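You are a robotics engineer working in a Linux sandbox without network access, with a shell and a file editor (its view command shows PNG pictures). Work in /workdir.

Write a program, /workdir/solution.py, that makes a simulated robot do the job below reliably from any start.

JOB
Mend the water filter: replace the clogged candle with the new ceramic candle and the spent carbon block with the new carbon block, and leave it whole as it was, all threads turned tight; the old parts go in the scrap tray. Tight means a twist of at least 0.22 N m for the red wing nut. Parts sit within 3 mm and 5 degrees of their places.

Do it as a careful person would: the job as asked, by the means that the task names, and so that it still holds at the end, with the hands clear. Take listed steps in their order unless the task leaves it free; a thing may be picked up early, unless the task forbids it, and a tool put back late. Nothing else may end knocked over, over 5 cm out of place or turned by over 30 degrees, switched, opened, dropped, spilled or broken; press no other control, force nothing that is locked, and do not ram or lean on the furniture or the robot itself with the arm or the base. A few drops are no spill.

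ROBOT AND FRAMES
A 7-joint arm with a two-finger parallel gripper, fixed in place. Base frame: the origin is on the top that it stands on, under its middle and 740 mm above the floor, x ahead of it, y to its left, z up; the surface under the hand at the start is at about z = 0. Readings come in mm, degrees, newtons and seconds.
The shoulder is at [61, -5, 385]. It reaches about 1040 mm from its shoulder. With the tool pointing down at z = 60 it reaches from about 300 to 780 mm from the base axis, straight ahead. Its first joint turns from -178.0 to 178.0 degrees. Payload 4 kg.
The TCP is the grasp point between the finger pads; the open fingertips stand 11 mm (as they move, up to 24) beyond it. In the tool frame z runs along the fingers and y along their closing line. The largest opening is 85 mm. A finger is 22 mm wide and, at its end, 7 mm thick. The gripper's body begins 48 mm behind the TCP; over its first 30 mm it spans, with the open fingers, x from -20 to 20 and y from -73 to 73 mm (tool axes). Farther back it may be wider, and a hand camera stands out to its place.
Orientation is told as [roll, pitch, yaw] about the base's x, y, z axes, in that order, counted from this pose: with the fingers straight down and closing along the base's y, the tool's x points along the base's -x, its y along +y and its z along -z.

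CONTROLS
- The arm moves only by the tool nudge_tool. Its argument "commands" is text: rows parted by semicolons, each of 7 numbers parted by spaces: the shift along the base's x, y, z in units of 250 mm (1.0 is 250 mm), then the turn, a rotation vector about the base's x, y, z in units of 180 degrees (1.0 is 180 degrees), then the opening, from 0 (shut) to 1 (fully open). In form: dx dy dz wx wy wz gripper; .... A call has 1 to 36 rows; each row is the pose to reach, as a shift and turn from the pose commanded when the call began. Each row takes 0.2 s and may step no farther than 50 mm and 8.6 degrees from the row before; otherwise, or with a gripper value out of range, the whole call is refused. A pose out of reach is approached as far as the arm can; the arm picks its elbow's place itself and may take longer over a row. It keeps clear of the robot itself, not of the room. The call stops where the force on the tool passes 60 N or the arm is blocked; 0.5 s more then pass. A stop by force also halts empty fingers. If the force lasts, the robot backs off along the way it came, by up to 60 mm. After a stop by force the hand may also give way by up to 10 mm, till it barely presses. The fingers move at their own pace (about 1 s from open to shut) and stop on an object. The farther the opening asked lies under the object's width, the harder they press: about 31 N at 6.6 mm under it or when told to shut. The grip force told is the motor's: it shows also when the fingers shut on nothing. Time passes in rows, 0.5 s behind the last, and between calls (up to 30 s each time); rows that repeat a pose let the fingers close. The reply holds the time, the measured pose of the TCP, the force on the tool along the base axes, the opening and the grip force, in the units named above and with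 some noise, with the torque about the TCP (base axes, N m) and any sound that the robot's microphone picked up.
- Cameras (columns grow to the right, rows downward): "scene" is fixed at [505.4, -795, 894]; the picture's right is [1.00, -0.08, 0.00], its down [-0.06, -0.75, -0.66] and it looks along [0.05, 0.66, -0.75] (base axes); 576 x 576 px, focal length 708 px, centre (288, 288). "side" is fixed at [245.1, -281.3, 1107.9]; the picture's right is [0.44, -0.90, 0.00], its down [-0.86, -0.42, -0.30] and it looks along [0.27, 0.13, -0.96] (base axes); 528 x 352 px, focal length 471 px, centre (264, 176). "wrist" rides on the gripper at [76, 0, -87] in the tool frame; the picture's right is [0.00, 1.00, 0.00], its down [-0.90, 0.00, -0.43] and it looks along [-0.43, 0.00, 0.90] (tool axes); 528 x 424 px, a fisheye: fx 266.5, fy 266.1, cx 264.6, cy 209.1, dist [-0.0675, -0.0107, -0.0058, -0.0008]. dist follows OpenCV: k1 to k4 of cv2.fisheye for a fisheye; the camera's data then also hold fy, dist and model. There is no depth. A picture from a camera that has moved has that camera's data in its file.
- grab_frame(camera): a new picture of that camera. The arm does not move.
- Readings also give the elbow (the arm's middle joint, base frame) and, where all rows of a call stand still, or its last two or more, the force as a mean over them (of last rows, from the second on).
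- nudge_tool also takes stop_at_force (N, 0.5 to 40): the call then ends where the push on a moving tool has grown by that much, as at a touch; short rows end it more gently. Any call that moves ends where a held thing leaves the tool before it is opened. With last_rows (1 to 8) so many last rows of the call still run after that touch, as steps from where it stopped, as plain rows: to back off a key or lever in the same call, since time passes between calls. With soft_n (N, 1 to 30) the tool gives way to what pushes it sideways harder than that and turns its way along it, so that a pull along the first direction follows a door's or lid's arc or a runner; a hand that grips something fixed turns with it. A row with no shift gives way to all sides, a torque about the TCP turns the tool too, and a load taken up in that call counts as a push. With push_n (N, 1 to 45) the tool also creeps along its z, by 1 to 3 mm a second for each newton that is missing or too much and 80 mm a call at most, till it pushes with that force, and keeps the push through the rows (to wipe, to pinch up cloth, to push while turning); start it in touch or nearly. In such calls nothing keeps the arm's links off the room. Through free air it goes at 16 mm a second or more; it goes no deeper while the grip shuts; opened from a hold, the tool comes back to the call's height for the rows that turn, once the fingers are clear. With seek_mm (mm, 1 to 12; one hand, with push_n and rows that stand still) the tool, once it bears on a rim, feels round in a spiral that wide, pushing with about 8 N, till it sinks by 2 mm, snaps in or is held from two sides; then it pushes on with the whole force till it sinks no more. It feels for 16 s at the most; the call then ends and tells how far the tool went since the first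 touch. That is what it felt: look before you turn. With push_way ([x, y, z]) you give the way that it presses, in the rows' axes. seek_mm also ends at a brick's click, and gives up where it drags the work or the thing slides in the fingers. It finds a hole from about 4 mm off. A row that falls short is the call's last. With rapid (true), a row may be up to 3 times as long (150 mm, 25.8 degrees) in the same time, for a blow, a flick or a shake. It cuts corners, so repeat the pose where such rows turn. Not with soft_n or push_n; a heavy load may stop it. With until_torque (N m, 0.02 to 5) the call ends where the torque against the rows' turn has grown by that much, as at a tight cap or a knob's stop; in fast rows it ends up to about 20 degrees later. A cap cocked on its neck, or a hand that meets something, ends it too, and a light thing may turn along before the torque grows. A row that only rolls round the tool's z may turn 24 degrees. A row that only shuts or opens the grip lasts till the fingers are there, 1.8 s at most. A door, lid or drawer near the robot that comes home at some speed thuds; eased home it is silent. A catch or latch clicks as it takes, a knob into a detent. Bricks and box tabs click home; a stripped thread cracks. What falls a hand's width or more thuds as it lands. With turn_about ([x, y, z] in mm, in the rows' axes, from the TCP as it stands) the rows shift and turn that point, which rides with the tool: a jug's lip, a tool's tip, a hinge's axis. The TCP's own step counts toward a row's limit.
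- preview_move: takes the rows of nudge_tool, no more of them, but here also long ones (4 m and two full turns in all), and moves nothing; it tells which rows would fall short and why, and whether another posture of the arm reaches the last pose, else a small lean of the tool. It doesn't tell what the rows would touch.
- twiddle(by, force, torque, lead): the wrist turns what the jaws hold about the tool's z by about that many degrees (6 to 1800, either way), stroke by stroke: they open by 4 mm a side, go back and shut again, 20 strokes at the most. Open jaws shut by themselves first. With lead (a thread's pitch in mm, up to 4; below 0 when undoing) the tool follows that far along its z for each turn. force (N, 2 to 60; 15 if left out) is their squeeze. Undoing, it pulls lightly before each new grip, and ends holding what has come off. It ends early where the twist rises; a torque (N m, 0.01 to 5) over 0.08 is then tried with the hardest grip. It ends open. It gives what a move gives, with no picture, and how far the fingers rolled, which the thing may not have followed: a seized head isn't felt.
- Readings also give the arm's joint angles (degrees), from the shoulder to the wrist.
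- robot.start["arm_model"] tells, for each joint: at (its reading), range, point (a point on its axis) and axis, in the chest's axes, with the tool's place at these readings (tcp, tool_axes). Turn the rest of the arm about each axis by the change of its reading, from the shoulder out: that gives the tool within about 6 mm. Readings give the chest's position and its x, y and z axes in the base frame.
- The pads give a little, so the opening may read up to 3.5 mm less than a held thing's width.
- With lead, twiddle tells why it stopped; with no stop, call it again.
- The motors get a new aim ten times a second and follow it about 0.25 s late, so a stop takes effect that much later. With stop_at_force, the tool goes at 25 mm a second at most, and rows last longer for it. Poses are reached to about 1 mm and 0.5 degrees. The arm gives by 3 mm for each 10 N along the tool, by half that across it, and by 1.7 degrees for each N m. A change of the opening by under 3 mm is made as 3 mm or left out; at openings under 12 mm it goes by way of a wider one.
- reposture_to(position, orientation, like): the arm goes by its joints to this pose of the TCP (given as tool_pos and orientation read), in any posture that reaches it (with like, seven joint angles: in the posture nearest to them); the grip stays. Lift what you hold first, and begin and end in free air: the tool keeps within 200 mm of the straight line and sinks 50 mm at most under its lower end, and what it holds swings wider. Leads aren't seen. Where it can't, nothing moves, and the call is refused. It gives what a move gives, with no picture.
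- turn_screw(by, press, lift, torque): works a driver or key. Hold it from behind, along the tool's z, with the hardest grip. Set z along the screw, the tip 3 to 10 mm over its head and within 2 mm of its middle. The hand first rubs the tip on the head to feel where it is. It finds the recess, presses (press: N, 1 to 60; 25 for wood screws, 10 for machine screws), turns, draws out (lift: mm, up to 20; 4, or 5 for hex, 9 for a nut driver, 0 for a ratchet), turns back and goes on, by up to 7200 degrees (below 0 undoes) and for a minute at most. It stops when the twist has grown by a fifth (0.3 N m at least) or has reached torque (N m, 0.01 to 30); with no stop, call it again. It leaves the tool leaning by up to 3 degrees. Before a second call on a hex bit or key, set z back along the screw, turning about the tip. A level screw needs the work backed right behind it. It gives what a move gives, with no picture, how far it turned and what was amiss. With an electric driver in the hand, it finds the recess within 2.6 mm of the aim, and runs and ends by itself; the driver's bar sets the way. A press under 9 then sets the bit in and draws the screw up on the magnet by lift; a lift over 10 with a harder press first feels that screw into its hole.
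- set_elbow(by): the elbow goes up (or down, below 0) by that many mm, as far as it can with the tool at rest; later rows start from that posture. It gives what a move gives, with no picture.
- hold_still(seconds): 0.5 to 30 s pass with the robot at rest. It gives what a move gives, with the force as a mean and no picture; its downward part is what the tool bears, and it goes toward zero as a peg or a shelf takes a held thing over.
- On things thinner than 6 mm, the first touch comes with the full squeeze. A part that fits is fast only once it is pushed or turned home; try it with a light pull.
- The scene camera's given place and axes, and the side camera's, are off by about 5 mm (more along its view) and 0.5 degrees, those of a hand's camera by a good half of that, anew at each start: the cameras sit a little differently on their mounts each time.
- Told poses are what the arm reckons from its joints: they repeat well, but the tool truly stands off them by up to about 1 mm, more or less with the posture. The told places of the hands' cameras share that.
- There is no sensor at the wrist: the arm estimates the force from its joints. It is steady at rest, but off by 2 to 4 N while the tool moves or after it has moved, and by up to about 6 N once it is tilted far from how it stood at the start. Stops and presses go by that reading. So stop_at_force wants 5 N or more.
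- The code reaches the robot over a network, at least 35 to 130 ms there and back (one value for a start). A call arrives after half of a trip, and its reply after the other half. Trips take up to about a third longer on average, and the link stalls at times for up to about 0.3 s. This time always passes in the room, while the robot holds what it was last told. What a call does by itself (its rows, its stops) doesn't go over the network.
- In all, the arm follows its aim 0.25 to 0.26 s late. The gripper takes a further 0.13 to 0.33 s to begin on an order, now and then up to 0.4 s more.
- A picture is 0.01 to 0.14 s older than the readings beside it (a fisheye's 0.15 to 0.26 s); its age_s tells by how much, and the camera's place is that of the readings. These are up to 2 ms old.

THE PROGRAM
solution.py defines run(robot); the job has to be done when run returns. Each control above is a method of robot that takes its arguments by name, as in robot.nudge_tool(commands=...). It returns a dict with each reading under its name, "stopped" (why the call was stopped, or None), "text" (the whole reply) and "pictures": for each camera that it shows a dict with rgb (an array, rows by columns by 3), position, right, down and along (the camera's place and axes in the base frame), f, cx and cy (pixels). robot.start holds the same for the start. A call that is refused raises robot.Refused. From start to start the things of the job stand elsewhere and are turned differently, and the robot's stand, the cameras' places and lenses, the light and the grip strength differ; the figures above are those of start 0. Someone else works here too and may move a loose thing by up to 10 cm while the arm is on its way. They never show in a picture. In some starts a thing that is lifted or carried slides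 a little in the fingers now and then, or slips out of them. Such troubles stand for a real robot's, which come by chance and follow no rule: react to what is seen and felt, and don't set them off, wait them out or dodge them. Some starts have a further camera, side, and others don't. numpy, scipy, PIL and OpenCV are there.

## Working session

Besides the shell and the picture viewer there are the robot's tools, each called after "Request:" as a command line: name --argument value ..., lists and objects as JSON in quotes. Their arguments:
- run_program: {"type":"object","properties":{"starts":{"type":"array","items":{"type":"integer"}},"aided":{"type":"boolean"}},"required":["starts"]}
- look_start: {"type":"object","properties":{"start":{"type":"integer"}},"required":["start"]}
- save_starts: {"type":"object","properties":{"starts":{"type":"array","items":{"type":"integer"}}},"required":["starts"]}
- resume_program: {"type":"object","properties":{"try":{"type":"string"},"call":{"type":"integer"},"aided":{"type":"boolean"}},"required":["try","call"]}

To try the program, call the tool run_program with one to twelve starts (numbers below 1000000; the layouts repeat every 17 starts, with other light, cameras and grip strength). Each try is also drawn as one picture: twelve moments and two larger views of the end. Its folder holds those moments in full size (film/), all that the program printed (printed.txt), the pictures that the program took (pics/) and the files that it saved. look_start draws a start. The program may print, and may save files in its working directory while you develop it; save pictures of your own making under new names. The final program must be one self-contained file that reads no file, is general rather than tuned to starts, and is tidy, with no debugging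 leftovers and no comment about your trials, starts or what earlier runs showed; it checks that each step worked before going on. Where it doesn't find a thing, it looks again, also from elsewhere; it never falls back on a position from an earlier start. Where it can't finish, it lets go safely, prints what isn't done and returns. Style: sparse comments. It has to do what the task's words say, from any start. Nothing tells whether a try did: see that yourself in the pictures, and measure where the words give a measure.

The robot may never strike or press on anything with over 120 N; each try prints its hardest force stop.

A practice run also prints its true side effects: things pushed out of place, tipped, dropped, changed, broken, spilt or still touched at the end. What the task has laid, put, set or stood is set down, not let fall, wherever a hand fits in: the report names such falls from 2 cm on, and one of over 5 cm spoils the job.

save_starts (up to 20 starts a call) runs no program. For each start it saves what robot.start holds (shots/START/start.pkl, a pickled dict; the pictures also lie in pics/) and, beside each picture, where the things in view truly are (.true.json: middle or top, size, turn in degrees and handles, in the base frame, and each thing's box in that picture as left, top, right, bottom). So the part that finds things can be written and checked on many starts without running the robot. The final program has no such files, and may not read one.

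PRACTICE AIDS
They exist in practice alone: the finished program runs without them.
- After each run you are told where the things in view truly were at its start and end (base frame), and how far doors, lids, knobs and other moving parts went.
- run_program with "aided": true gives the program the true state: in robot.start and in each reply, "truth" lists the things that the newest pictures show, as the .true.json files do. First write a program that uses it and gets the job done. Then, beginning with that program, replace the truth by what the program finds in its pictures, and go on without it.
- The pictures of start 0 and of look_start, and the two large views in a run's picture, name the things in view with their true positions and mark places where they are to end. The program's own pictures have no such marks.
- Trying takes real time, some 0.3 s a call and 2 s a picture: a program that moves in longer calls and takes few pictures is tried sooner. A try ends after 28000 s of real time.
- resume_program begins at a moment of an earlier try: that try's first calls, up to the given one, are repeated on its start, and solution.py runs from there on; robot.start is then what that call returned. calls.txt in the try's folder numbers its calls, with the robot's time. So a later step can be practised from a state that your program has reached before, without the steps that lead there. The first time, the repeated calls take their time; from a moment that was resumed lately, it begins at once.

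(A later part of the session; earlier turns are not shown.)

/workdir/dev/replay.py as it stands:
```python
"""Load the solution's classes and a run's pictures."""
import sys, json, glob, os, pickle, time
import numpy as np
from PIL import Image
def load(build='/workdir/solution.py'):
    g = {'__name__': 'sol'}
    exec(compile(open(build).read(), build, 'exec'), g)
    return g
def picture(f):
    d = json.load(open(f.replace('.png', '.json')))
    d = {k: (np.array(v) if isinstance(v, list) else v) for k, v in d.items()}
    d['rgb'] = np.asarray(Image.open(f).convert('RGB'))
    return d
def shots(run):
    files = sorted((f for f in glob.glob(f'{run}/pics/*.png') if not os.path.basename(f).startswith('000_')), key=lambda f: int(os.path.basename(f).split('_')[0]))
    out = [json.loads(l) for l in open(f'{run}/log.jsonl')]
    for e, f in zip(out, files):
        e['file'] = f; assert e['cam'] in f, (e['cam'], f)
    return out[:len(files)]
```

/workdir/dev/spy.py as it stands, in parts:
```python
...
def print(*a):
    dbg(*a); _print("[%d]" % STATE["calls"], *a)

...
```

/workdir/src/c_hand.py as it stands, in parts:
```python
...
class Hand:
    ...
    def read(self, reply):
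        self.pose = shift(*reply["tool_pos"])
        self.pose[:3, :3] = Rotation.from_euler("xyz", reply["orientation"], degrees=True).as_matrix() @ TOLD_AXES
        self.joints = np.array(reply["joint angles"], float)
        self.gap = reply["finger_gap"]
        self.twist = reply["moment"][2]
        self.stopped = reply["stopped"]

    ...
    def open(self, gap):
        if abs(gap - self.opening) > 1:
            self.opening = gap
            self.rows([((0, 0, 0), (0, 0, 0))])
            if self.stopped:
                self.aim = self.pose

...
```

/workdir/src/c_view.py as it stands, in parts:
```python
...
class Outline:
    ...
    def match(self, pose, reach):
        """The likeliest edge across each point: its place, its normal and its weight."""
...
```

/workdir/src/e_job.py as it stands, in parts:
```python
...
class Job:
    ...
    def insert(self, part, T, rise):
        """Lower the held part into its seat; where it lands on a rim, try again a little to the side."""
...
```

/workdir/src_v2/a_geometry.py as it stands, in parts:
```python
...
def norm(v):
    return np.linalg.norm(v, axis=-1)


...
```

```bash
cd /workdir && awk 'NR%15==1' /tmp/mon.txt | head -14; for s in 34 37; do sed -n '/inspect/,$p' runs/021_start$s/debug.txt | cut -c1-170 | head -22; done; grep -c . runs/021_start*/debug.txt; grep -h "Setback\|REFUSED\|!!" runs/021_start*/debug.txt | cut -c1-200
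```

```text
 657  970  inspect
 665  987    confirm filter base True 0.54 shift [-0.2, -0.1] 
 665  987    confirm wing nut True 0.65 shift [-0.2, -0.1] err [-0.3, -0.2, 0.0] tilt 0/0
 665  987    confirm clamp bar True 0.73 shift [-0.1, -0.1] err [0.4, -0.3, -0.0] tilt 0/0
 665  987    confirm candle's bell False 0.00 shift [0.6, -0.3] err [-0.4, -0.2, -0.5] tilt 0/0
 665  987    find candle's bell
 675 1012      guesses candle's bell 4 [509.3, -143.6, 29.2]90 [572.8, 125.9, 0.0]0
 675 1012      examine candle's bell
 681 1033      -> (0.08,[507.8, -142.3, 29.2]) [509.3, -143.6, 29.2] err [-51.4, -26.2, -68.8] tilt 0/90
 681 1033      examine candle's bell
 685 1039      -> (0.00,[571.8, 132.6, 0.0]) [572.8, 125.9, 0.0] err [-0.2, 176.9, -30.5] tilt 0/0
 705 1069      guesses candle's bell 10 [534.0, 80.7, 29.2]90 [629.2, -250.6, 29.2]90 [509.8, -144.7, 29.2]90
 705 1069      examine candle's bell
 711 1094      -> (0.05,[547.0, 74.8, 29.2]) [534.0, 80.7, 29.2] err [-42.2, 64.2, -68.8] tilt 0/90
 711 1094      examine candle's bell
 720 1115      -> (0.00,[655.4, -234.4, 29.2]) [629.2, -250.6, 29.2] err [-23.5, -40.2, -67.8] tilt 0/90
 720 1115      examine candle's bell
 727 1133      -> (0.07,[525.6, -146.6, 29.2]) [509.8, -144.7, 29.2] err [-52.3, -27.1, -68.8] tilt 0/90
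 744 1155      guesses candle's bell 11 [554.9, 71.3, 29.2]90 [577.9, -143.4, 0.0]0 [472.2, -121.4, 29.2]90
 744 1155      examine candle's bell
 752 1176      -> (0.09,[573.8, 62.8, 29.2]) [554.9, 71.3, 29.2] err [-33.9, 56.7, -68.8] tilt 0/90
 752 1176      examine candle's bell
 609  868  inspect
 616  885    confirm filter base True 0.53 shift [-0.1, -0.1] 
 616  885    confirm wing nut True 0.64 shift [-0.4, -0.1] err [0.4, 0.7, 0.0] tilt 0/0
 616  885    confirm clamp bar True 0.74 shift [-0.1, 0.1] err [-0.1, 0.6, -0.0] tilt 0/0
 616  885    confirm candle's bell False 0.00 shift [0.4, -0.4] err [0.5, 0.2, -0.5] tilt 0/0
 616  885    find candle's bell
 626  909      guesses candle's bell 4 [531.8, 109.2, 0.0]0 [570.1, -259.6, 29.2]90 [442.5, -70.1, 29.2]90
 626  909      examine candle's bell
 630  917      -> (0.00,[545.0, 118.1, 0.0]) [531.8, 109.2, 0.0] err [-32.2, 262.2, -30.5] tilt 0/0
 630  917      examine candle's bell
 637  934      -> (0.10,[586.7, -248.7, 29.2]) [570.1, -259.6, 29.2] err [-23.2, -45.7, -68.8] tilt 0/90
 637  934      examine candle's bell
 643  951      -> (0.05,[446.0, -86.7, 29.2]) [442.5, -70.1, 29.2] err [-84.1, 26.7, -68.8] tilt 0/90
 662  978      guesses candle's bell 10 [564.2, -58.9, 29.2]90 [547.9, -270.0, 29.2]90 [491.1, -37.5, 29.2]90
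 662  978      examine candle's bell
 669 1003      -> (0.27,[589.5, -72.3, 29.2]) [564.2, -58.9, 29.2] err [-24.9, 31.4, -68.8] tilt 0/90
 669 1003    -> None [589.5, -72.3, 29.2] err [-14.2, 26.1, -68.8] tilt 0/90
 669 1003  get_clear
 670 1005  Stopped: the candle's bell is not in the filter. Not done: check the result.
runs/021_start34/debug.txt:340
runs/021_start35/debug.txt:334
runs/021_start36/debug.txt:331
runs/021_start37/debug.txt:326
runs/021_start38/debug.txt:338
runs/021_start41/debug.txt:336
runs/021_start44/debug.txt:361
runs/021_start47/debug.txt:328
 279  449    REFUSED reposture_to {'position': [730.3118083638135, -394.13192119777216, 244.89999197111797], 'orientation': [0.10000000000000014, -20.000000000000004, -75.4450916777344], 'like': [-24.
  60  117    REFUSED reposture_to {'position': [608.0112769752764, -430.42890318712125, 168.8], 'orientation': [1.2722218725854067e-14, 0.0, -162.4613906115755], 'like': [-38.14743904725412, 67.746523awk: fatal: cannot open file `/tmp/mon.txt' for reading: No such file or directory
```

View /workdir/runs/021_start41/film.png

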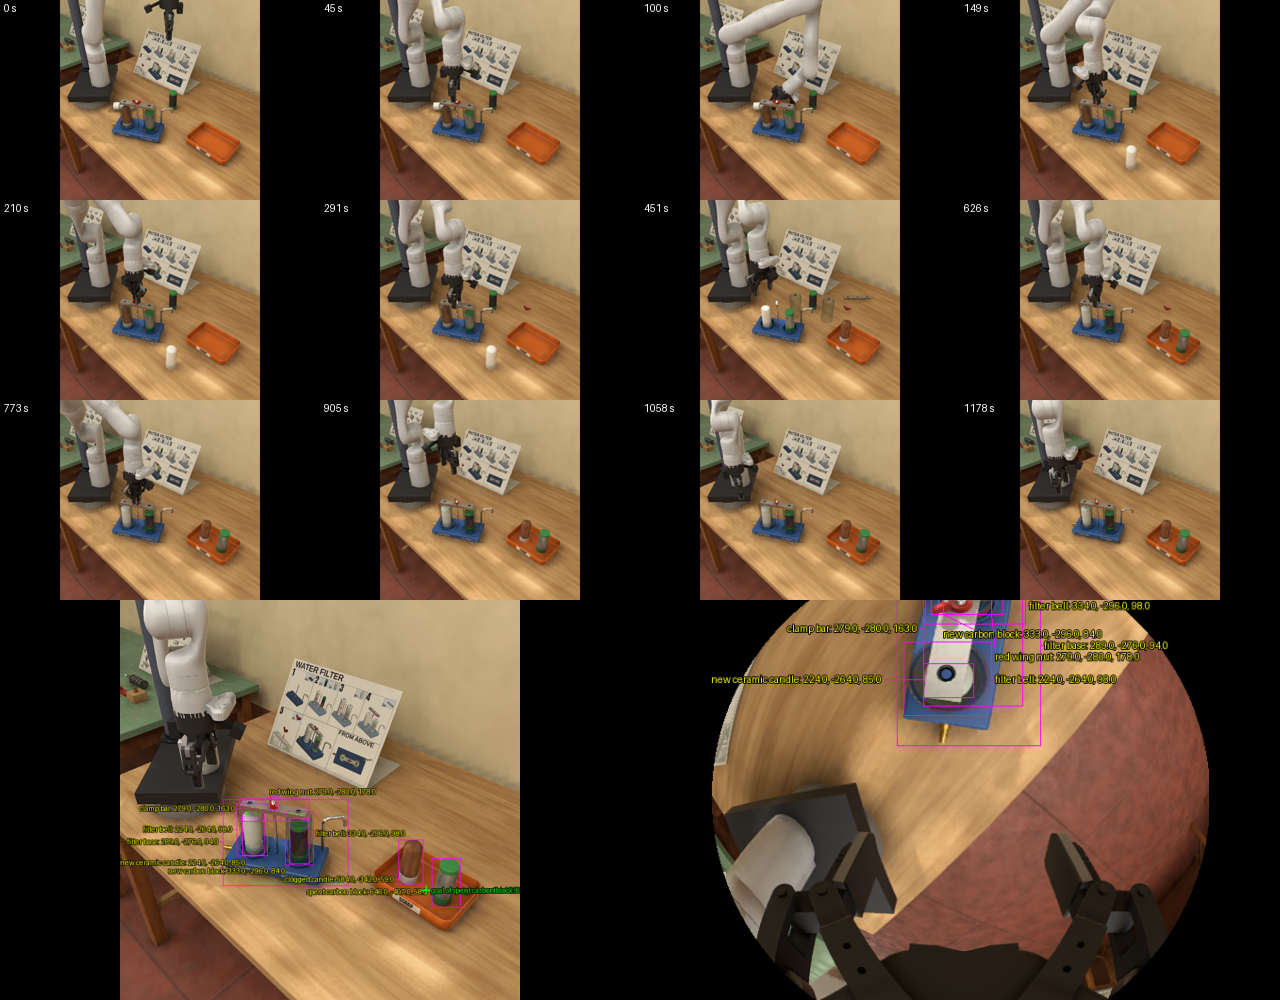

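```bash
cd /workdir && sed -n '1,/inspect/p' runs/021_start44/debug.txt | grep -v "turn_nut\|mean_twist\|-> True$\|-> False$" | cut -c1-150 | sed 's/ tilt 0\/0//; s/   */ /g' | head -190
```

```text
 0 0 guesses filter base 3 [692.1, -237.1, 0.0]0 [646.2, -309.3, 0.0]0 [767.6, -268.1, 0.0]0
 16 23 guesses filter base 5 [697.7, -237.3, 0.0]0 [744.8, -168.9, 0.0]0 [767.5, -286.5, 0.0]0
 16 23 calibrate [697.7, -237.3, 0.0] (v,v,v,v,v)
 32 64 calib share 0.77
 32 64 -> True mount [0.6, 4.2, -0.1] base [691.8, -235.8, 0.0] 100.7 nut err [-0.3, 0.2, 0.0]
 32 64 find scrap tray (v,v,v,v,v)
 32 64 guesses scrap tray 5 [374.1, 20.9, 0.0]0 [374.8, 57.3, 0.0]0 [350.6, -6.7, 0.0]0
 32 64 examine scrap tray
 35 74 -> (0.68,[374.0, 20.7, 0.0]) [374.1, 20.9, 0.0] err 0.9
 35 74 -> None [374.0, 20.7, 0.0] err 1.1
 35 74 find new candle (v,v,v,v,v)
 35 74 guesses new candle 5 [781.1, -566.0, 0.0]0 [832.1, -645.4, 20.0]90 [366.2, -462.8, 20.0]90
 35 74 examine new candle
 40 84 -> (0.70,[781.6, -566.4, 0.0]) [781.1, -566.0, 0.0] err [-0.9, 1.0, -0.5]
 40 84 -> None [781.6, -566.4, 0.0] err [-0.4, 0.6, -0.5]
 40 84 find new carbon block (v,v,v,v,v)
 40 84 guesses new carbon block 5 [891.9, -419.3, 0.0]0 [877.9, -409.3, 20.4]90 [872.5, -417.3, 20.4]90
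 40 84 examine new carbon block
 44 92 -> (0.73,[891.7, -419.0, 0.0]) [891.9, -419.3, 0.0] err [-1.1, -0.3, -0.5]
 44 92 -> None [891.7, -419.0, 0.0] err [-1.3, 0.0, -0.5]
 44 92 carry new candle table
 44 92 plan new candle table ([781.6, -566.4, 84.0],[500.0, -240.0, 0.0],table)
 50 105 confirm new candle True 0.70 shift [-0.1, 0.4] err [-0.4, 1.0, -0.5]
 50 105 check new candle 0.44 [781.6, -566.0, 0.0] err [-0.4, 1.0, -0.5]
 55 111 confirm new candle True 0.33 shift [-0.2, -0.1] err [-0.6, 0.9, -0.5]
 60 117 check_load 0.00 [781.5, -565.8, 54.4] err [-0.5, 1.2, -0.1] grip [59.8, 0.1, 59.6]
 60 117 REFUSED reposture_to {'position': [608.0112769752764, -430.42890318712125, 168.8], 'orientation': [1.2722218725854067e-14, 0.0, -162.4613
 70 132 check_load None 0.00 [500.6, -240.4, 54.8] err [0.4, -1.2, -0.7] grip [59.8, 0.1, 59.6]
 73 135 feel stop 6.2 above aim
 78 140 confirm new candle True 0.58 shift [0.3, -0.4] err [1.1, -1.4, -0.5]
 78 140 check new candle 0.50 [500.1, -240.4, 0.0] err [1.1, -1.4, -0.5]
 78 140 carry new candle table
 78 140 carry new carbon block table
 78 140 plan new carbon block table ([891.7, -419.0, 86.0],[680.0, 40.0, 0.0],table)
 83 149 confirm new carbon block True 0.84 shift [0.5, -0.1] err [-0.8, -0.1, -0.5]
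 83 149 check new carbon block 0.54 [892.2, -419.1, 0.0] err [-0.8, -0.1, -0.5]
 88 154 confirm new carbon block True 0.82 shift [0.1, 0.3] err [-0.7, 0.3, -0.5]
 93 160 check_load 0.00 [891.8, -418.9, 54.8] err [-0.2, 0.2, 0.3] grip [-61.2, -0.0, 61.0]
 99 172 check_load None 0.00 [679.6, 40.1, 55.0] err [-0.3, 0.2, -0.5] grip [-61.2, -0.0, 61.0]
 102 176 feel stop 6.0 above aim
 107 181 confirm new carbon block True 0.84 shift [0.0, -0.3] err [0.0, -0.8, -0.5]
 107 181 check new carbon block 0.32 [680.0, 40.2, 0.0] err [0.0, -0.8, -0.5]
 107 181 carry new carbon block table
 107 181 carry wing nut table
 107 181 unscrew
 112 194 confirm filter base True 0.69 shift [-0.0, -0.3] 
 112 194 confirm wing nut True 0.53 shift [-0.1, -0.2] err [-0.3, 0.2, 0.0]
 112 194 check wing nut 0.00 [691.7, -235.8, 169.0] err [-0.3, 0.2, 0.0]
 180 333 check_load 0.00 [691.8, -235.3, 204.7] err [-0.2, -0.3, -0.3] grip [-0.0, -0.0, 26.0]
 185 340 check_load None 0.00 [559.5, 119.9, 55.0] err [-0.5, -0.1, -1.0] tilt 1/0 grip [-0.0, -0.0, 26.0]
 188 344 feel stop 5.3 above aim
 193 348 confirm wing nut True 0.56 shift [0.3, 0.1] err [-0.4, 0.1, 0.0]
 193 348 check wing nut 0.31 [560.6, 120.1, 0.0] err [-0.4, 0.1, 0.0]
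 193 348 carry wing nut table
 193 348 carry clamp bar table
 193 348 plan clamp bar table ([691.2, -232.4, 182.7],[260.0, -240.0, 0.0],table)
 198 359 confirm filter base True 0.73 shift [-0.0, 0.2] 
 198 359 confirm clamp bar True 0.74 shift [-0.0, -0.5] err [-0.2, 0.2, 0.0]
 198 359 check clamp bar 0.00 [691.8, -235.8, 157.0] err [-0.2, 0.2, 0.0]
 203 364 confirm clamp bar True 0.80 shift [-0.1, -0.5] err [-0.2, 0.2, 0.0]
 208 369 check_load 0.00 [691.7, -235.7, 201.0] err [-0.3, 0.3, -0.0] grip [0.9, -0.0, 25.8]
 213 379 check_load None 0.00 [259.9, -239.8, 54.4] err [-0.1, 0.2, 0.4] grip [0.9, -0.0, 25.8]
 216 383 feel stop 6.2 above aim
 220 387 confirm clamp bar True 0.76 shift [-0.0, 0.0] err [-0.0, -0.1, 0.0]
 220 387 check clamp bar 0.04 [260.0, -240.1, 0.0] err [-0.0, -0.1, 0.0]
 220 387 carry clamp bar table
 220 387 carry candle's bell table
 220 387 plan candle's bell table ([702.3, -291.8, 136.0],[580.0, -300.0, 0.0],table)
 226 398 confirm filter base True 0.68 shift [0.4, -0.8] 
 226 398 confirm candle's bell True 0.66 shift [0.3, -0.5] err [-0.7, 0.2, -0.5]
 226 398 check candle's bell 0.00 [702.3, -291.8, 30.0] err [-0.7, 0.2, -0.5]
 231 403 confirm candle's bell True 0.57 shift [0.0, -0.2] err [-0.7, 0.2, -0.5]
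 235 410 check_load 0.00 [702.6, -292.0, 154.9] err [0.6, 0.0, 0.4] grip [0.3, -0.0, 105.6]
 239 416 check_load None 0.00 [579.5, -300.4, 54.8] err [-0.3, -0.4, 0.3] grip [0.3, -0.0, 105.6]
 242 420 feel stop 6.3 above aim
 246 424 confirm candle's bell True 0.76 shift [0.2, 0.1] err [-0.2, -0.3, -0.5]
 246 424 check candle's bell 0.23 [579.8, -300.3, 0.0] err [-0.2, -0.3, -0.5]
 246 424 carry candle's bell table
 246 424 carry carbon block's bell table
 246 424 plan carbon block's bell table ([681.3, -179.8, 136.0],[520.0, -140.0, 0.0],table)
 251 430 confirm filter base True 0.57 shift [0.2, -0.1] 
 251 430 confirm carbon block's bell True 0.71 shift [0.2, -0.6] err [0.3, 0.2, -0.5]
 251 430 check carbon block's bell 0.00 [681.3, -179.8, 30.0] err [0.3, 0.2, -0.5]
 256 436 confirm carbon block's bell True 0.55 shift [-0.3, -0.2] err [0.3, 0.2, -0.5]
 260 441 check_load 0.00 [681.3, -179.6, 153.8] err [0.3, -0.6, 0.3] grip [-0.3, -0.2, 106.1]
 266 449 check_load None 0.00 [519.8, -140.0, 54.9] err [-0.1, 0.1, 0.4] grip [-0.3, -0.2, 106.1]
 269 453 feel stop 5.9 above aim
 273 457 confirm carbon block's bell True 0.77 shift [0.1, 0.1] err [-0.1, -0.5, -0.5]
 273 457 check carbon block's bell 0.10 [519.9, -140.5, 0.0] err [-0.1, -0.5, -0.5]
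 273 457 carry carbon block's bell table
 273 457 carry clogged candle tray
 273 457 plan clogged candle tray ([702.3, -291.8, 114.0],[405.8, -11.1, 4.0],tray)
 278 467 confirm filter base True 0.71 shift [0.2, -0.3] 
 278 467 confirm clogged candle True 0.76 shift [0.1, 0.4] err [-0.7, 0.2, -0.5]
 278 467 check clogged candle 0.00 [702.3, -291.8, 30.0] err [-0.7, 0.2, -0.5]
 283 473 confirm clogged candle True 0.78 shift [0.3, 0.7] err [-0.7, 0.2, -0.5]
 288 478 check_load 0.00 [702.1, -292.5, 74.5] err [0.1, -0.5, -1.0] grip [-0.3, 0.1, 84.3]
 293 488 confirm scrap tray True 0.50 shift [1.9, 1.6] err 1.6
 293 488 check_load scrap tray 2.46 [375.8, 22.3, 0.0] err 1.6 [408.0, -10.0, 58.6] err [2.0, 1.1, -0.9] grip [-0.3, 0.1, 84.3]
 296 491 feel stop 5.7 above aim
 301 496 confirm scrap tray True 0.64 shift [-2.0, -2.0] err 1.4
 301 496 confirm clogged candle True 0.72 shift [2.4, 2.1] err [0.7, -0.6, -0.5]
 301 496 check clogged candle 0.35 [407.7, -9.6, 4.0] err [0.7, -0.6, -0.5]
 301 496 carry clogged candle tray
 301 496 carry new candle filter
 301 496 plan new candle filter ([500.1, -240.4, 84.0],[702.3, -291.8, 30.0],filter)
 306 502 confirm new candle True 0.67 shift [-0.6, 1.2] err [0.6, -0.2, -0.5]
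 306 502 check new candle 1.31 [499.6, -239.2, 0.0] err [0.6, -0.2, -0.5]
 310 507 confirm new candle True 0.69 shift [0.1, -0.5] err [0.7, -0.7, -0.5]
 315 513 check_load 0.00 [499.7, -239.3, 55.0] err [0.7, -0.3, -0.5] grip [0.5, -0.1, 83.6]
 320 525 confirm filter base True 0.69 shift [0.2, -0.3] 
 320 525 check_load filter base 0.00 [691.8, -235.8, 0.0] [702.4, -291.7, 75.0] err [0.4, 0.5, 0.5] grip [0.5, -0.1, 83.6]
 323 529 feel stop 5.7 above aim
 323 529 insert new candle [702.2, -292.3, 113.6] 45.00 None
 327 533 confirm filter base True 0.68 shift [0.3, -0.5] 
 327 533 confirm new candle True 0.67 shift [0.0, -0.2] err [0.5, 0.2, -0.5]
 327 533 check new candle 0.00 [702.5, -291.8, 30.0] err [0.5, 0.2, -0.5]
 327 533 carry new candle filter
 327 533 carry spent carbon block tray
 327 533 plan spent carbon block tray ([681.3, -179.8, 116.0],[342.0, 52.1, 4.0],tray)
 333 545 confirm filter base True 0.66 shift [0.2, -0.2] 
 333 545 confirm spent carbon block True 0.67 shift [0.0, -0.6] err [0.3, 0.2, -0.5]
 333 545 check spent carbon block 0.00 [681.3, -179.8, 30.0] err [0.3, 0.2, -0.5]
 337 550 confirm spent carbon block True 0.63 shift [-0.2, -0.6] err [0.3, 0.2, -0.5]
 342 555 check_load 0.00 [680.9, -179.7, 75.0] err [-0.1, -0.7, -0.5] grip [-0.1, 0.2, 86.4]
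 348 565 confirm scrap tray True 0.59 shift [-0.2, 0.3] err 1.4
 348 565 check_load scrap tray 0.41 [373.6, 20.6, 0.0] err 1.4 [341.5, 52.3, 54.6] err [-0.5, 0.3, 0.1] grip [-0.4, 0.2, 91.5]
 351 569 feel stop 6.5 above aim
 355 573 confirm scrap tray True 0.60 shift [0.2, -0.1] err 1.3
 355 573 confirm spent carbon block True 0.59 shift [0.3, 0.3] err [0.6, -0.4, -0.5]
 355 573 check spent carbon block 0.48 [342.6, 52.6, 4.0] err [0.6, -0.4, -0.5]
 355 573 carry spent carbon block tray
 355 573 carry new carbon block filter
 355 573 plan new carbon block filter ([680.0, 40.2, 86.0],[681.3, -179.8, 30.0],filter)
 359 579 confirm new carbon block True 0.71 shift [0.1, 0.4] err [0.2, -0.4, -0.5]
 359 579 check new carbon block 0.38 [680.2, 40.6, 0.0] err [0.2, -0.4, -0.5]
 364 585 confirm new carbon block True 0.67 shift [0.3, 0.2] err [0.4, -0.2, -0.5]
 369 590 check_load 0.00 [680.1, 40.5, 55.0] err [0.4, 0.4, -0.5] grip [-0.1, -0.5, 86.0]
 372 594 confirm filter base True 0.66 shift [0.1, 0.1] 
 372 594 check_load filter base 0.00 [691.8, -235.8, 0.0] [681.4, -179.9, 75.2] err [0.5, 0.2, -0.3] grip [-0.1, -0.5, 86.0]
 375 599 feel stop 5.1 above aim
 375 599 insert new carbon block [681.1, -179.6, 116.0] 45.00 None
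 379 602 confirm filter base True 0.67 shift [0.1, 0.1] 
 379 602 confirm new carbon block True 0.66 shift [-0.2, -0.2] err [-0.2, 0.2, -0.5]
 379 602 check new carbon block 0.00 [681.8, -179.8, 30.0] err [-0.2, 0.2, -0.5]
 379 602 carry new carbon block filter
 379 602 carry candle's bell filter
 379 602 plan candle's bell filter ([579.8, -300.3, 106.0],[702.3, -291.8, 30.0],filter)
 385 609 confirm candle's bell True 0.80 shift [0.1, -0.2] err [-0.2, -0.5, -0.5]
 385 609 check candle's bell 0.21 [579.8, -300.5, 0.0] err [-0.2, -0.5, -0.5]
 390 615 confirm candle's bell True 0.71 shift [0.0, 0.1] err [-0.2, -0.4, -0.5]
 395 620 check_load 0.00 [579.3, -299.9, 54.8] err [0.3, 0.1, 0.3] grip [-0.3, -0.2, 106.3]
 400 627 confirm filter base True 0.58 shift [0.2, -0.6] 
 400 627 check_load filter base 0.00 [691.8, -235.8, 0.0] [702.9, -291.8, 154.4] err [-0.3, 0.0, -0.1] grip [-0.3, -0.2, 106.3]
 403 635 feel stop 5.2 above aim
 403 635 insert candle's bell [702.6, -292.0, 136.3] 124.00 None
 408 640 confirm filter base True 0.69 shift [0.3, -0.8] 
 408 640 confirm candle's bell True 0.62 shift [-0.7, 0.2] err [1.0, -0.2, -0.5]
 408 640 check candle's bell 0.00 [703.0, -292.2, 30.0] err [1.0, -0.2, -0.5]
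 408 640 carry candle's bell filter
 408 640 carry carbon block's bell filter
 408 640 plan carbon block's bell filter ([519.9, -140.5, 106.0],[681.3, -179.8, 30.0],filter)
 412 646 confirm carbon block's bell True 0.78 shift [0.2, 0.0] err [0.1, -0.5, -0.5]
 412 646 check carbon block's bell 0.17 [520.1, -140.5, 0.0] err [0.1, -0.5, -0.5]
 416 651 confirm carbon block's bell True 0.66 shift [-0.3, 0.3] err [-0.3, -0.2, -0.5]
 421 657 check_load 0.00 [519.7, -140.1, 55.0] err [-0.3, -0.1, 0.5] grip [-0.9, -0.2, 105.8]
 426 663 confirm filter base True 0.55 shift [0.2, 0.0] 
 426 663 check_load filter base 0.00 [691.8, -235.8, 0.0] [680.8, -179.6, 154.1] err [-0.0, 0.4, 0.6] grip [-0.9, -0.2, 105.8]
 429 671 feel stop 5.2 above aim
 429 671 insert carbon block's bell [681.6, -180.2, 135.8] 124.00 None
 434 676 confirm filter base True 0.56 shift [0.1, 0.1] 
 434 676 confirm carbon block's bell True 0.71 shift [-0.5, -0.1] err [0.6, -0.1, -0.5]
 434 676 check carbon block's bell 0.00 [681.6, -180.1, 30.0] err [0.6, -0.1, -0.5]
 434 676 carry carbon block's bell filter
 434 676 carry clamp bar filter
 434 676 plan clamp bar filter ([262.4, -242.5, 27.5],[691.8, -235.8, 157.0],filter)
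 440 685 confirm clamp bar True 0.73 shift [-0.1, 0.1] err [-0.1, -0.0, 0.0]
 440 685 check clamp bar 0.11 [259.9, -240.0, 0.0] err [-0.1, -0.0, 0.0]
 444 689 confirm clamp bar True 0.73 shift [-0.0, -0.0] err [-0.2, -0.0, 0.0]
 448 694 check_load 0.00 [259.5, -239.5, 54.6] err [-0.5, -0.5, -0.4] grip [1.1, -0.0, 28.1]
 452 702 confirm filter base True 0.79 shift [0.1, 0.3] 
 452 702 check_load filter base 0.00 [691.8, -235.8, 0.0] [691.8, -235.8, 201.2] err [-0.2, 0.2, 0.2] grip [1.1, -0.0, 28.1]
 455 707 feel stop 13.1 above aim
 456 708 feel stop 7.1 above aim
 456 708 insert clamp bar [691.0, -232.1, 184.9] 44.00 None
 461 713 confirm filter base True 0.73 shift [0.1, 0.3] 
 461 713 confirm clamp bar True 0.71 shift [-0.4, 0.0] err [0.7, -0.5, 0.0]
 461 713 check clamp bar 0.00 [692.7, -236.5, 157.0] err [0.7, -0.5, 0.0]
 461 713 carry clamp bar filter
 461 713 carry wing nut filter
```

```bash
cd /workdir && sed -n '/carry wing nut filter/,/inspect/p' runs/021_start44/debug.txt | cut -c1-150 | sed 's/ tilt 0\/0//; s/   */ /g' | tail -n +12 | head -75; for s in 34 35 36 37 38 41 47; do echo $s $(sed -n '/tighten/,/inspect/p' runs/021_start$s/debug.txt | grep mean_twist | awk '{print $4}' | tr '\n' ' '); done
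```

```text
 488 749 confirm wing nut True 0.49 shift [-0.0, 0.0] err [-0.1, 0.1, 0.0]
 488 749 check wing nut 0.00 [691.9, -235.9, 176.0] err [-0.1, 0.1, 0.0]
 488 749 -> False
 488 749 carry wing nut filter
 488 749 -> True
 488 749 tighten
 488 749 carry wing nut filter
 488 749 -> True
 492 762 confirm filter base True 0.73 shift [0.1, 0.2] 
 492 762 confirm wing nut True 0.66 shift [-0.0, -0.2] err [-0.1, 0.1, 0.0]
 492 762 check wing nut 0.00 [691.9, -235.9, 176.0] err [-0.1, 0.1, 0.0]
 495 769 turn_nut -211.12 True nut z 175.27 hand z 201.30 twist 0.13 gap 16.4
 499 779 turn_nut -180.00 True nut z 174.64 hand z 201.30 twist 0.06 gap 16.4
 503 788 turn_nut -180.00 True nut z 174.02 hand z 200.40 twist 0.18 gap 16.4
 507 798 turn_nut -180.00 True nut z 173.39 hand z 199.60 twist 0.16 gap 16.4
 511 808 turn_nut -180.00 True nut z 172.77 hand z 199.90 twist 0.06 gap 16.4
 515 817 turn_nut -180.00 True nut z 172.14 hand z 198.50 twist 0.04 gap 16.4
 519 827 turn_nut -180.00 True nut z 171.52 hand z 198.40 twist 0.12 gap 16.4
 523 836 turn_nut -180.00 True nut z 170.89 hand z 197.60 twist 0.17 gap 16.4
 527 846 turn_nut -180.00 True nut z 170.27 hand z 197.00 twist 0.10 gap 16.4
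 537 859 mean_twist 0.14
 539 861 turn_nut -10.00 True nut z 170.23 hand z 196.80 twist 0.15 gap 16.4
 540 862 turn_nut -10.00 True nut z 170.20 hand z 196.80 twist -0.04 gap 16.4
 541 863 turn_nut -10.00 True nut z 170.16 hand z 196.80 twist 0.11 gap 16.4
 542 864 turn_nut -10.00 True nut z 170.13 hand z 196.70 twist 0.21 gap 16.4
 543 865 turn_nut -10.00 True nut z 170.09 hand z 196.70 twist 0.16 gap 16.4
 544 866 turn_nut -10.00 True nut z 170.06 hand z 196.40 twist 0.16 gap 16.4
 545 867 turn_nut -10.00 True nut z 170.02 hand z 196.30 twist 0.12 gap 16.4
 546 868 turn_nut -10.00 True nut z 169.99 hand z 196.30 twist 0.24 gap 16.4
 547 869 turn_nut -10.00 True nut z 169.95 hand z 196.30 twist 0.07 gap 16.4
 548 870 turn_nut -10.00 True nut z 169.92 hand z 196.30 twist 0.11 gap 16.4
 549 871 turn_nut -10.00 True nut z 169.89 hand z 196.20 twist 0.14 gap 16.4
 550 872 turn_nut -10.00 True nut z 169.85 hand z 196.20 twist 0.12 gap 16.4
 551 872 turn_nut -10.00 True nut z 169.82 hand z 196.20 twist 0.13 gap 16.4
 552 874 turn_nut -10.00 True nut z 169.78 hand z 196.10 twist 0.16 gap 16.4
 553 874 turn_nut -10.00 True nut z 169.75 hand z 196.10 twist 0.10 gap 16.4
 554 875 turn_nut -10.00 True nut z 169.71 hand z 196.10 twist 0.14 gap 16.4
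 555 876 turn_nut -10.00 True nut z 169.68 hand z 196.00 twist 0.04 gap 16.4
 556 877 turn_nut -10.00 True nut z 169.64 hand z 196.00 twist 0.18 gap 16.4
 556 877 careful_stroke 180.00 False nut z 169.64 hand z 196.00 twist 0.18 gap 16.4
 566 891 mean_twist 0.04
 568 893 turn_nut -10.00 True nut z 169.61 hand z 196.40 twist 0.10 gap 16.4
 569 894 turn_nut -10.00 True nut z 169.57 hand z 196.40 twist 0.15 gap 16.4
 570 895 turn_nut -10.00 True nut z 169.54 hand z 196.40 twist 0.20 gap 16.4
 571 896 turn_nut -10.00 True nut z 169.50 hand z 196.40 twist 0.09 gap 16.4
 572 897 turn_nut -10.00 True nut z 169.47 hand z 196.40 twist 0.17 gap 16.4
 573 898 turn_nut -10.00 True nut z 169.43 hand z 196.40 twist 0.16 gap 16.4
 574 899 turn_nut -10.00 True nut z 169.40 hand z 196.30 twist 0.12 gap 16.4
 575 900 turn_nut -10.00 True nut z 169.36 hand z 196.30 twist 0.19 gap 16.4
 576 901 turn_nut -10.00 True nut z 169.33 hand z 196.30 twist 0.16 gap 16.4
 577 902 turn_nut -10.00 True nut z 169.29 hand z 196.20 twist 0.09 gap 16.4
 578 903 turn_nut -10.00 True nut z 169.26 hand z 196.20 twist 0.27 gap 16.4
 579 904 turn_nut -10.00 True nut z 169.23 hand z 196.20 twist 0.05 gap 16.4
 580 905 turn_nut -10.00 True nut z 169.19 hand z 196.10 twist 0.21 gap 16.4
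 581 906 turn_nut -10.00 True nut z 169.16 hand z 196.10 twist 0.18 gap 16.4
 582 907 turn_nut -10.00 True nut z 169.12 hand z 196.10 twist 0.07 gap 16.4
 583 908 turn_nut -10.00 True nut z 169.09 hand z 196.00 twist 0.08 gap 16.4
 584 908 turn_nut -10.00 True nut z 169.05 hand z 196.00 twist 0.10 gap 16.4
 585 910 turn_nut -10.00 True nut z 169.02 hand z 196.00 twist 0.18 gap 16.4
 585 910 careful_stroke 180.00 False nut z 169.02 hand z 196.00 twist 0.18 gap 16.4
 595 923 mean_twist 0.01
 597 926 turn_nut -10.00 True nut z 169.00 hand z 196.80 twist 0.08 gap 16.0
 598 926 turn_nut -10.00 True nut z 169.00 hand z 196.80 twist 0.02 gap 16.0
 599 928 turn_nut -10.00 True nut z 169.00 hand z 196.70 twist 0.21 gap 16.0
 600 928 turn_nut -10.00 True nut z 169.00 hand z 196.70 twist 0.05 gap 16.0
 601 929 turn_nut -10.00 True nut z 169.00 hand z 196.70 twist 0.05 gap 16.0
 602 930 turn_nut -10.00 True nut z 169.00 hand z 196.60 twist 0.03 gap 16.0
 603 931 turn_nut -10.00 True nut z 169.00 hand z 196.60 twist 0.12 gap 16.0
 604 932 turn_nut -10.00 True nut z 169.00 hand z 196.60 twist 0.15 gap 16.0
 605 933 turn_nut -10.00 True nut z 169.00 hand z 196.50 twist 0.16 gap 16.0
 606 934 turn_nut -10.00 True nut z 169.00 hand z 196.50 twist 0.08 gap 16.0
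 607 935 turn_nut -10.00 True nut z 169.00 hand z 196.50 twist 0.02 gap 16.0
 608 936 turn_nut -10.00 True nut z 169.00 hand z 196.40 twist 0.05 gap 16.0
 609 937 turn_nut -10.00 True nut z 169.00 hand z 196.40 twist 0.04 gap 16.0
 610 938 turn_nut -10.00 True nut z 169.00 hand z 196.40 twist 0.18 gap 16.0
34 -0.21 -0.39 -0.00 -0.01 -0.20 -0.27 -0.10 -0.14 0.13 -0.12 0.06 0.32 -0.14
35 0.14 -0.09 0.04 0.21 0.30 0.38 0.02 0.66 0.09
36 -0.15 -0.10 -0.05 0.11 0.36 0.06 0.28 0.52 0.01
37 -0.00 -0.08 -0.08 0.18 0.25 0.02 0.40 0.47 -0.06
38 -0.04 -0.15 -0.04 -0.03 0.35 0.34 0.33 0.58 0.09
41 0.11 0.01 -0.05 0.18 0.29 0.38 -0.09
47 0.07 0.08 -0.09 0.04 0.26 0.26 0.04 0.49 0.04
```

```bash
cd /workdir && grep -l -i "slipped" runs/*/printed.txt runs/*/debug.txt 2>/dev/null; grep -i -h "slipped\|thud" runs/01[5-9]*/printed.txt runs/01[5-9]*/debug.txt 2>/dev/null | cut -c1-200 | head; for f in runs/021_start*/debug.txt; do grep -H "check_load" $f | awk -F'grip' '{print $2, substr($1,1,60)}' | awk '{gsub(/[\[\],]/,""); if ($1>2.5||$1<-2.5) print}' | cut -c1-100; done | head -20
```

```text
runs/019_start20/printed.txt
runs/019_start26/printed.txt
Setback: the clamp bar slipped out.
Setback: the wing nut slipped out.
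Setback: the wing nut slipped out.
Setback: the wing nut slipped out.
Setback: the wing nut slipped out.
Setback: the wing nut slipped out.
Setback: the wing nut slipped out.
Setback: the wing nut slipped out.
 -14.2 -0.1 83.5 runs/021_start34/debug.txt: 223  371    check_load 0.00 572
 -14.2 -0.1 83.5 runs/021_start34/debug.txt: 229  380    check_load scrap tra
 14.7 -0.0 82.7 runs/021_start34/debug.txt: 250  408    check_load 0.00 273
 14.7 -0.0 82.7 runs/021_start34/debug.txt: 255  417    check_load filter ba
 29.3 -0.1 80.8 runs/021_start34/debug.txt: 278  447    check_load 0.00 635
 29.3 -0.1 80.8 runs/021_start34/debug.txt: 290  462    check_load scrap tra
 14.9 0.0 84.5 runs/021_start34/debug.txt: 313  496    check_load 0.00 453
 14.9 0.0 84.5 runs/021_start34/debug.txt: 318  505    check_load filter ba
 29.1 -0.3 78.7 runs/021_start35/debug.txt: 248  384    check_load 0.00 225
 29.1 -0.3 78.7 runs/021_start35/debug.txt: 252  390    check_load filter ba
 15.1 -0.1 85.0 runs/021_start35/debug.txt: 275  417    check_load 0.00 382
 15.1 -0.1 85.0 runs/021_start35/debug.txt: 280  424    check_load scrap tra
 14.5 0.1 84.9 runs/021_start35/debug.txt: 301  450    check_load 0.00 239
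 14.5 0.1 84.9 runs/021_start35/debug.txt: 306  458    check_load filter ba
 14.1 0.0 82.8 runs/021_start36/debug.txt: 249  393    check_load 0.00 294
 14.1 0.0 82.8 runs/021_start36/debug.txt: 253  402    check_load filter ba
 -29.5 -0.0 80.8 runs/021_start36/debug.txt: 276  430    check_load 0.00 491
 -29.5 -0.0 80.8 runs/021_start36/debug.txt: 282  444    check_load scrap tra
 -14.7 0.1 83.1 runs/021_start37/debug.txt: 222  352    check_load 0.00 563
 -14.7 0.1 83.1 runs/021_start37/debug.txt: 227  360    check_load scrap tra
```

```bash
cd /workdir && python3 - <<'EOF'
import re,glob,numpy as np
for f in sorted(glob.glob('runs/021_*/debug.txt')):
    L=open(f).read().split('inspect')[0].split('\n'); out=[]
    for l in L:
        m=re.search(r'confirm (.*) (True|False) ([\d.]+) shift \[(.*?)\]',l)
        if m:
            s=np.hypot(*eval(m[4]))
            if m[2]=='False' or float(m[3])<0.35 or s>3: out.append(l.split()[0]+':'+m[1]+' '+m[3]+' s%.1f'%s)
        m=re.search(r'(check_load|check ).*err \[(.*?)\]',l)
        if m and np.linalg.norm(eval(m[2]))>2.3: out.append(l.split()[0]+' '+m[1]+' ERR '+m[2])
        if re.match(r'\s*\d+\s+\d+\s+find',l) and int(l.split()[0])>50: out.append(l.strip())
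    print(f[5:16],out)
EOF
```

```text
021_start34 []
021_start35 []
021_start36 ['282 check_load ERR 2.1, 1.9, 0.2']
021_start37 []
021_start38 ['112 check_load ERR 1.5, -1.7, -0.9']
021_start41 ['52:new candle 0.44 s3.2']
021_start44 ['55:new candle 0.33 s0.2', '293 check_load ERR 2.0, 1.1, -0.9', '301:clogged candle 0.72 s3.2']
021_start47 ['312:scrap tray 0.28 s0.7']
```

```bash
cd /workdir && for s in 20 26; do echo == $s; cut -c1-200 runs/019_start$s/printed.txt | head -30; python3 - <<EOF
import sys; sys.path.insert(0,'dev')
from replay import *
S=shots('runs/019_start$s')
n={20:'clamp bar',26:'red wing nut'}[$s]
last=None
for i,e in enumerate(S):
    for t in e['truth']:
        if t['name']==n and e['cam']=='wrist':
            k=(t['centre'],t['tilt'],t['yaw'])
            if k!=last and not e['tag'].startswith('tighten'): print(i,e['tag'],e['held'],k,t.get('foot_top_z'))
            last=k
EOF
done 2>&1 | cut -c1-160 | head -90
```

```text
== 20
Step: find the things
wall [-7.1000e-01 -7.1000e-01  7.7403e+02]
Step: measure the filter
Step: set out the new candle
Step: set out the new carbon block
Step: take off the wing nut
   stroke 0.5956775932086359 gap 16.4 rose 0.0 [-42.  58. -51.  72.  44.  70.  62.]
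   stroke 1.5956775932086358 gap 16.4 rose 0.0 [-43.  59. -53.  72.  46.  70.  60.]
   stroke 2.595677593208636 gap 16.4 rose 0.0 [-43.  59. -53.  72.  46.  70.  61.]
   stroke 3.595677593208636 gap 16.4 rose 0.0 [-43.  59. -54.  72.  47.  70.  61.]
   stroke 4.595677593208636 gap 16.4 rose 0.0 [-43.  59. -54.  72.  47.  71.  60.]
   stroke 5.595677593208636 gap 16.4 rose 0.0 [-43.  59. -54.  72.  47.  71.  61.]
   stroke 6.595677593208636 gap 16.4 rose 0.0 [-43.  59. -54.  72.  47.  71.  60.]
   stroke 7.595677593208636 gap 16.4 rose 0.0 [-43.  59. -54.  72.  47.  71.  60.]
   stroke 8.595677593208636 gap 16.4 rose 0.0 [-43.  59. -54.  72.  47.  71.  60.]
   stroke 9.595677593208636 gap 16.4 rose 0.0 [-43.  59. -54.  72.  47.  71.  60.]
   stroke 10.595677593208636 gap 16.4 rose 0.0 [-43.  59. -54.  72.  47.  71.  60.]
   stroke 11.595677593208636 gap 16.4 rose 0.0 [-43.  59. -54.  72.  47.  71.  61.]
   stroke 12.595677593208636 gap 16.4 rose 1.2 [-43.  59. -55.  71.  47.  72.  60.]
   stroke 13.595677593208636 gap 15.2 rose 1.7 [-43.  59. -55.  72.  47.  72.  60.]
   held wing nut off [-0.3 -0.   0.5] tilt 0 expected 0 gap 15.2
   held wing nut off [-0.4  0.6  1.9] tilt 0 expected 0 gap 14.9
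   check wing nut moved 0.3 [540.0, -360.0, 9.0] 172.0 0 t=214 real 303
Step: take off the clamp bar
   check clamp bar moved 0.0 [610.0, -187.0, 163.0] -36.0 0 t=219 real 309
   check clamp bar moved 0.0 [610.0, -187.0, 163.0] -36.0 0 t=222 real 312
   held clamp bar off [0.3 0.5 0.1] tilt 0 expected 0 gap 26.0
   held clamp bar off [ 0.1  1.  -0.3] tilt 0 expected 0 gap 26.0
   check clamp bar moved 0.9 [400.0, -21.0, 6.0] -15.0 0 t=237 real 335
Step: take off the candle's bell
0 survey None ([610.0, -187.0, 163.0], 0, -36.0) [157.0, 169.0]
15 held clamp bar clamp bar ([610.0, -187.0, 207.0], 0, -36.0) [201.0, 213.0]
16 held clamp bar clamp bar ([400.0, -21.0, 61.0], 0, -15.0) [55.0, 67.0]
17 check clamp bar None ([400.0, -21.0, 6.0], 0, -15.0) [0.0, 12.0]
61 check clamp bar None ([400.0, -20.0, 6.0], 0, -14.0) [0.0, 12.0]
65 held clamp bar clamp bar ([399.0, -20.0, 61.0], 0, -14.0) [55.0, 67.0]
66 held clamp bar clamp bar ([610.0, -187.0, 206.0], 0, -36.0) [200.0, 213.0]
67 check clamp bar None ([611.0, -187.0, 163.0], 0, -36.0) [157.0, 169.0]
== 26
Step: find the things
wall [-6.8000e-01 -7.3000e-01  7.5954e+02]
Step: measure the filter
Step: set out the new candle
Step: set out the new carbon block
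Step: take off the wing nut
   stroke 0.6570458250438278 gap 16.3 rose 0.0 [-46.  69. -78.  80.  67.  82.  46.]
   stroke 1.6570458250438278 gap 16.3 rose 0.1 [-41.  56. -54.  81.  46.  67.  58.]
   stroke 2.657045825043828 gap 16.3 rose 0.0 [-40.  56. -54.  80.  46.  67.  58.]
   stroke 3.657045825043828 gap 16.3 rose 0.0 [-40.  56. -54.  81.  46.  67.  58.]
   stroke 4.657045825043828 gap 16.3 rose 0.0 [-40.  56. -54.  81.  46.  67.  57.]
   stroke 5.657045825043828 gap 16.3 rose 0.0 [-41.  56. -54.  80.  46.  67.  58.]
   stroke 6.657045825043828 gap 16.3 rose 0.0 [-41.  56. -54.  80.  46.  67.  57.]
   stroke 7.657045825043828 gap 16.3 rose 0.1 [-41.  56. -54.  81.  46.  67.  57.]
   stroke 8.657045825043827 gap 16.3 rose 0.0 [-41.  56. -54.  80.  46.  67.  57.]
   stroke 9.657045825043827 gap 16.3 rose 0.0 [-41.  56. -55.  80.  46.  67.  57.]
   stroke 10.657045825043827 gap 16.0 rose 0.1 [-41.  56. -55.  80.  47.  68.  57.]
   stroke 11.657045825043827 gap 16.0 rose 0.0 [-41.  56. -55.  80.  47.  68.  57.]
   stroke 12.657045825043827 gap 16.0 rose 1.2 [-41.  56. -56.  80.  47.  69.  57.]
   stroke 13.657045825043827 gap 15.3 rose 1.4 [-41.  56. -56.  80.  48.  68.  57.]
   stroke 14.657045825043827 gap 15.3 rose 0.9 [-42.  56. -56.  80.  48.  69.  57.]
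   stroke 15.657045825043827 gap 15.0 rose 1.2 [-41.  56. -56.  80.  48.  69.  57.]
   stroke 16.657045825043827 gap 15.0 rose 1.0 [-42.  56. -57.  80.  48.  69.  57.]
   stroke 17.657045825043827 gap 15.0 rose 1.7 [-42.  56. -57.  80.  48.  69.  57.]
   stroke 18.657045825043827 gap 15.0 rose 1.9 [-42.  56. -57.  80.  48.  70.  57.]
   stroke 19.657045825043827 gap 4.1 rose 0.0 [-42.  56. -57.  80.  48.  70.  57.]
Setback: the fingers missed the wing nut.
   check wing nut moved 12.2 [593.0, -120.0, 185.0] 76.0 0 t=292 real 444
   check wing nut moved 0.0 [593.0, -120.0, 185.0] 76.0 0 t=293 real 446
   ALSO MOVED clamp bar [{'name': 'clamp bar', 'centre': [593.0, -119.0, 163.0], 'size': [152.0, 26.0, 12.0], 'yaw': -36.0, 'tilt': 0, 'foot_top_z': [157.0, 169
0 survey None ([592.0, -130.0, 178.0], 0, -42.0) [169.0, 187.0]
11 check wing nut None ([593.0, -120.0, 185.0], 0, 76.0) [176.0, 194.0]
16 check wing nut None ([592.0, -120.0, 185.0], 0, 77.0) [176.0, 194.0]
21 check wing nut None ([592.0, -121.0, 185.0], 0, 72.0) [176.0, 194.0]
26 check wing nut None ([592.0, -121.0, 185.0], 0, 71.0) [176.0, 194.0]
31 check wing nut None ([591.0, -121.0, 185.0], 0, 73.0) [176.0, 194.0]
36 check wing nut None ([591.0, -122.0, 185.0], 0, 71.0) [176.0, 194.0]
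46 check wing nut None ([590.0, -122.0, 185.0], 0, 73.0) [176.0, 194.0]
```

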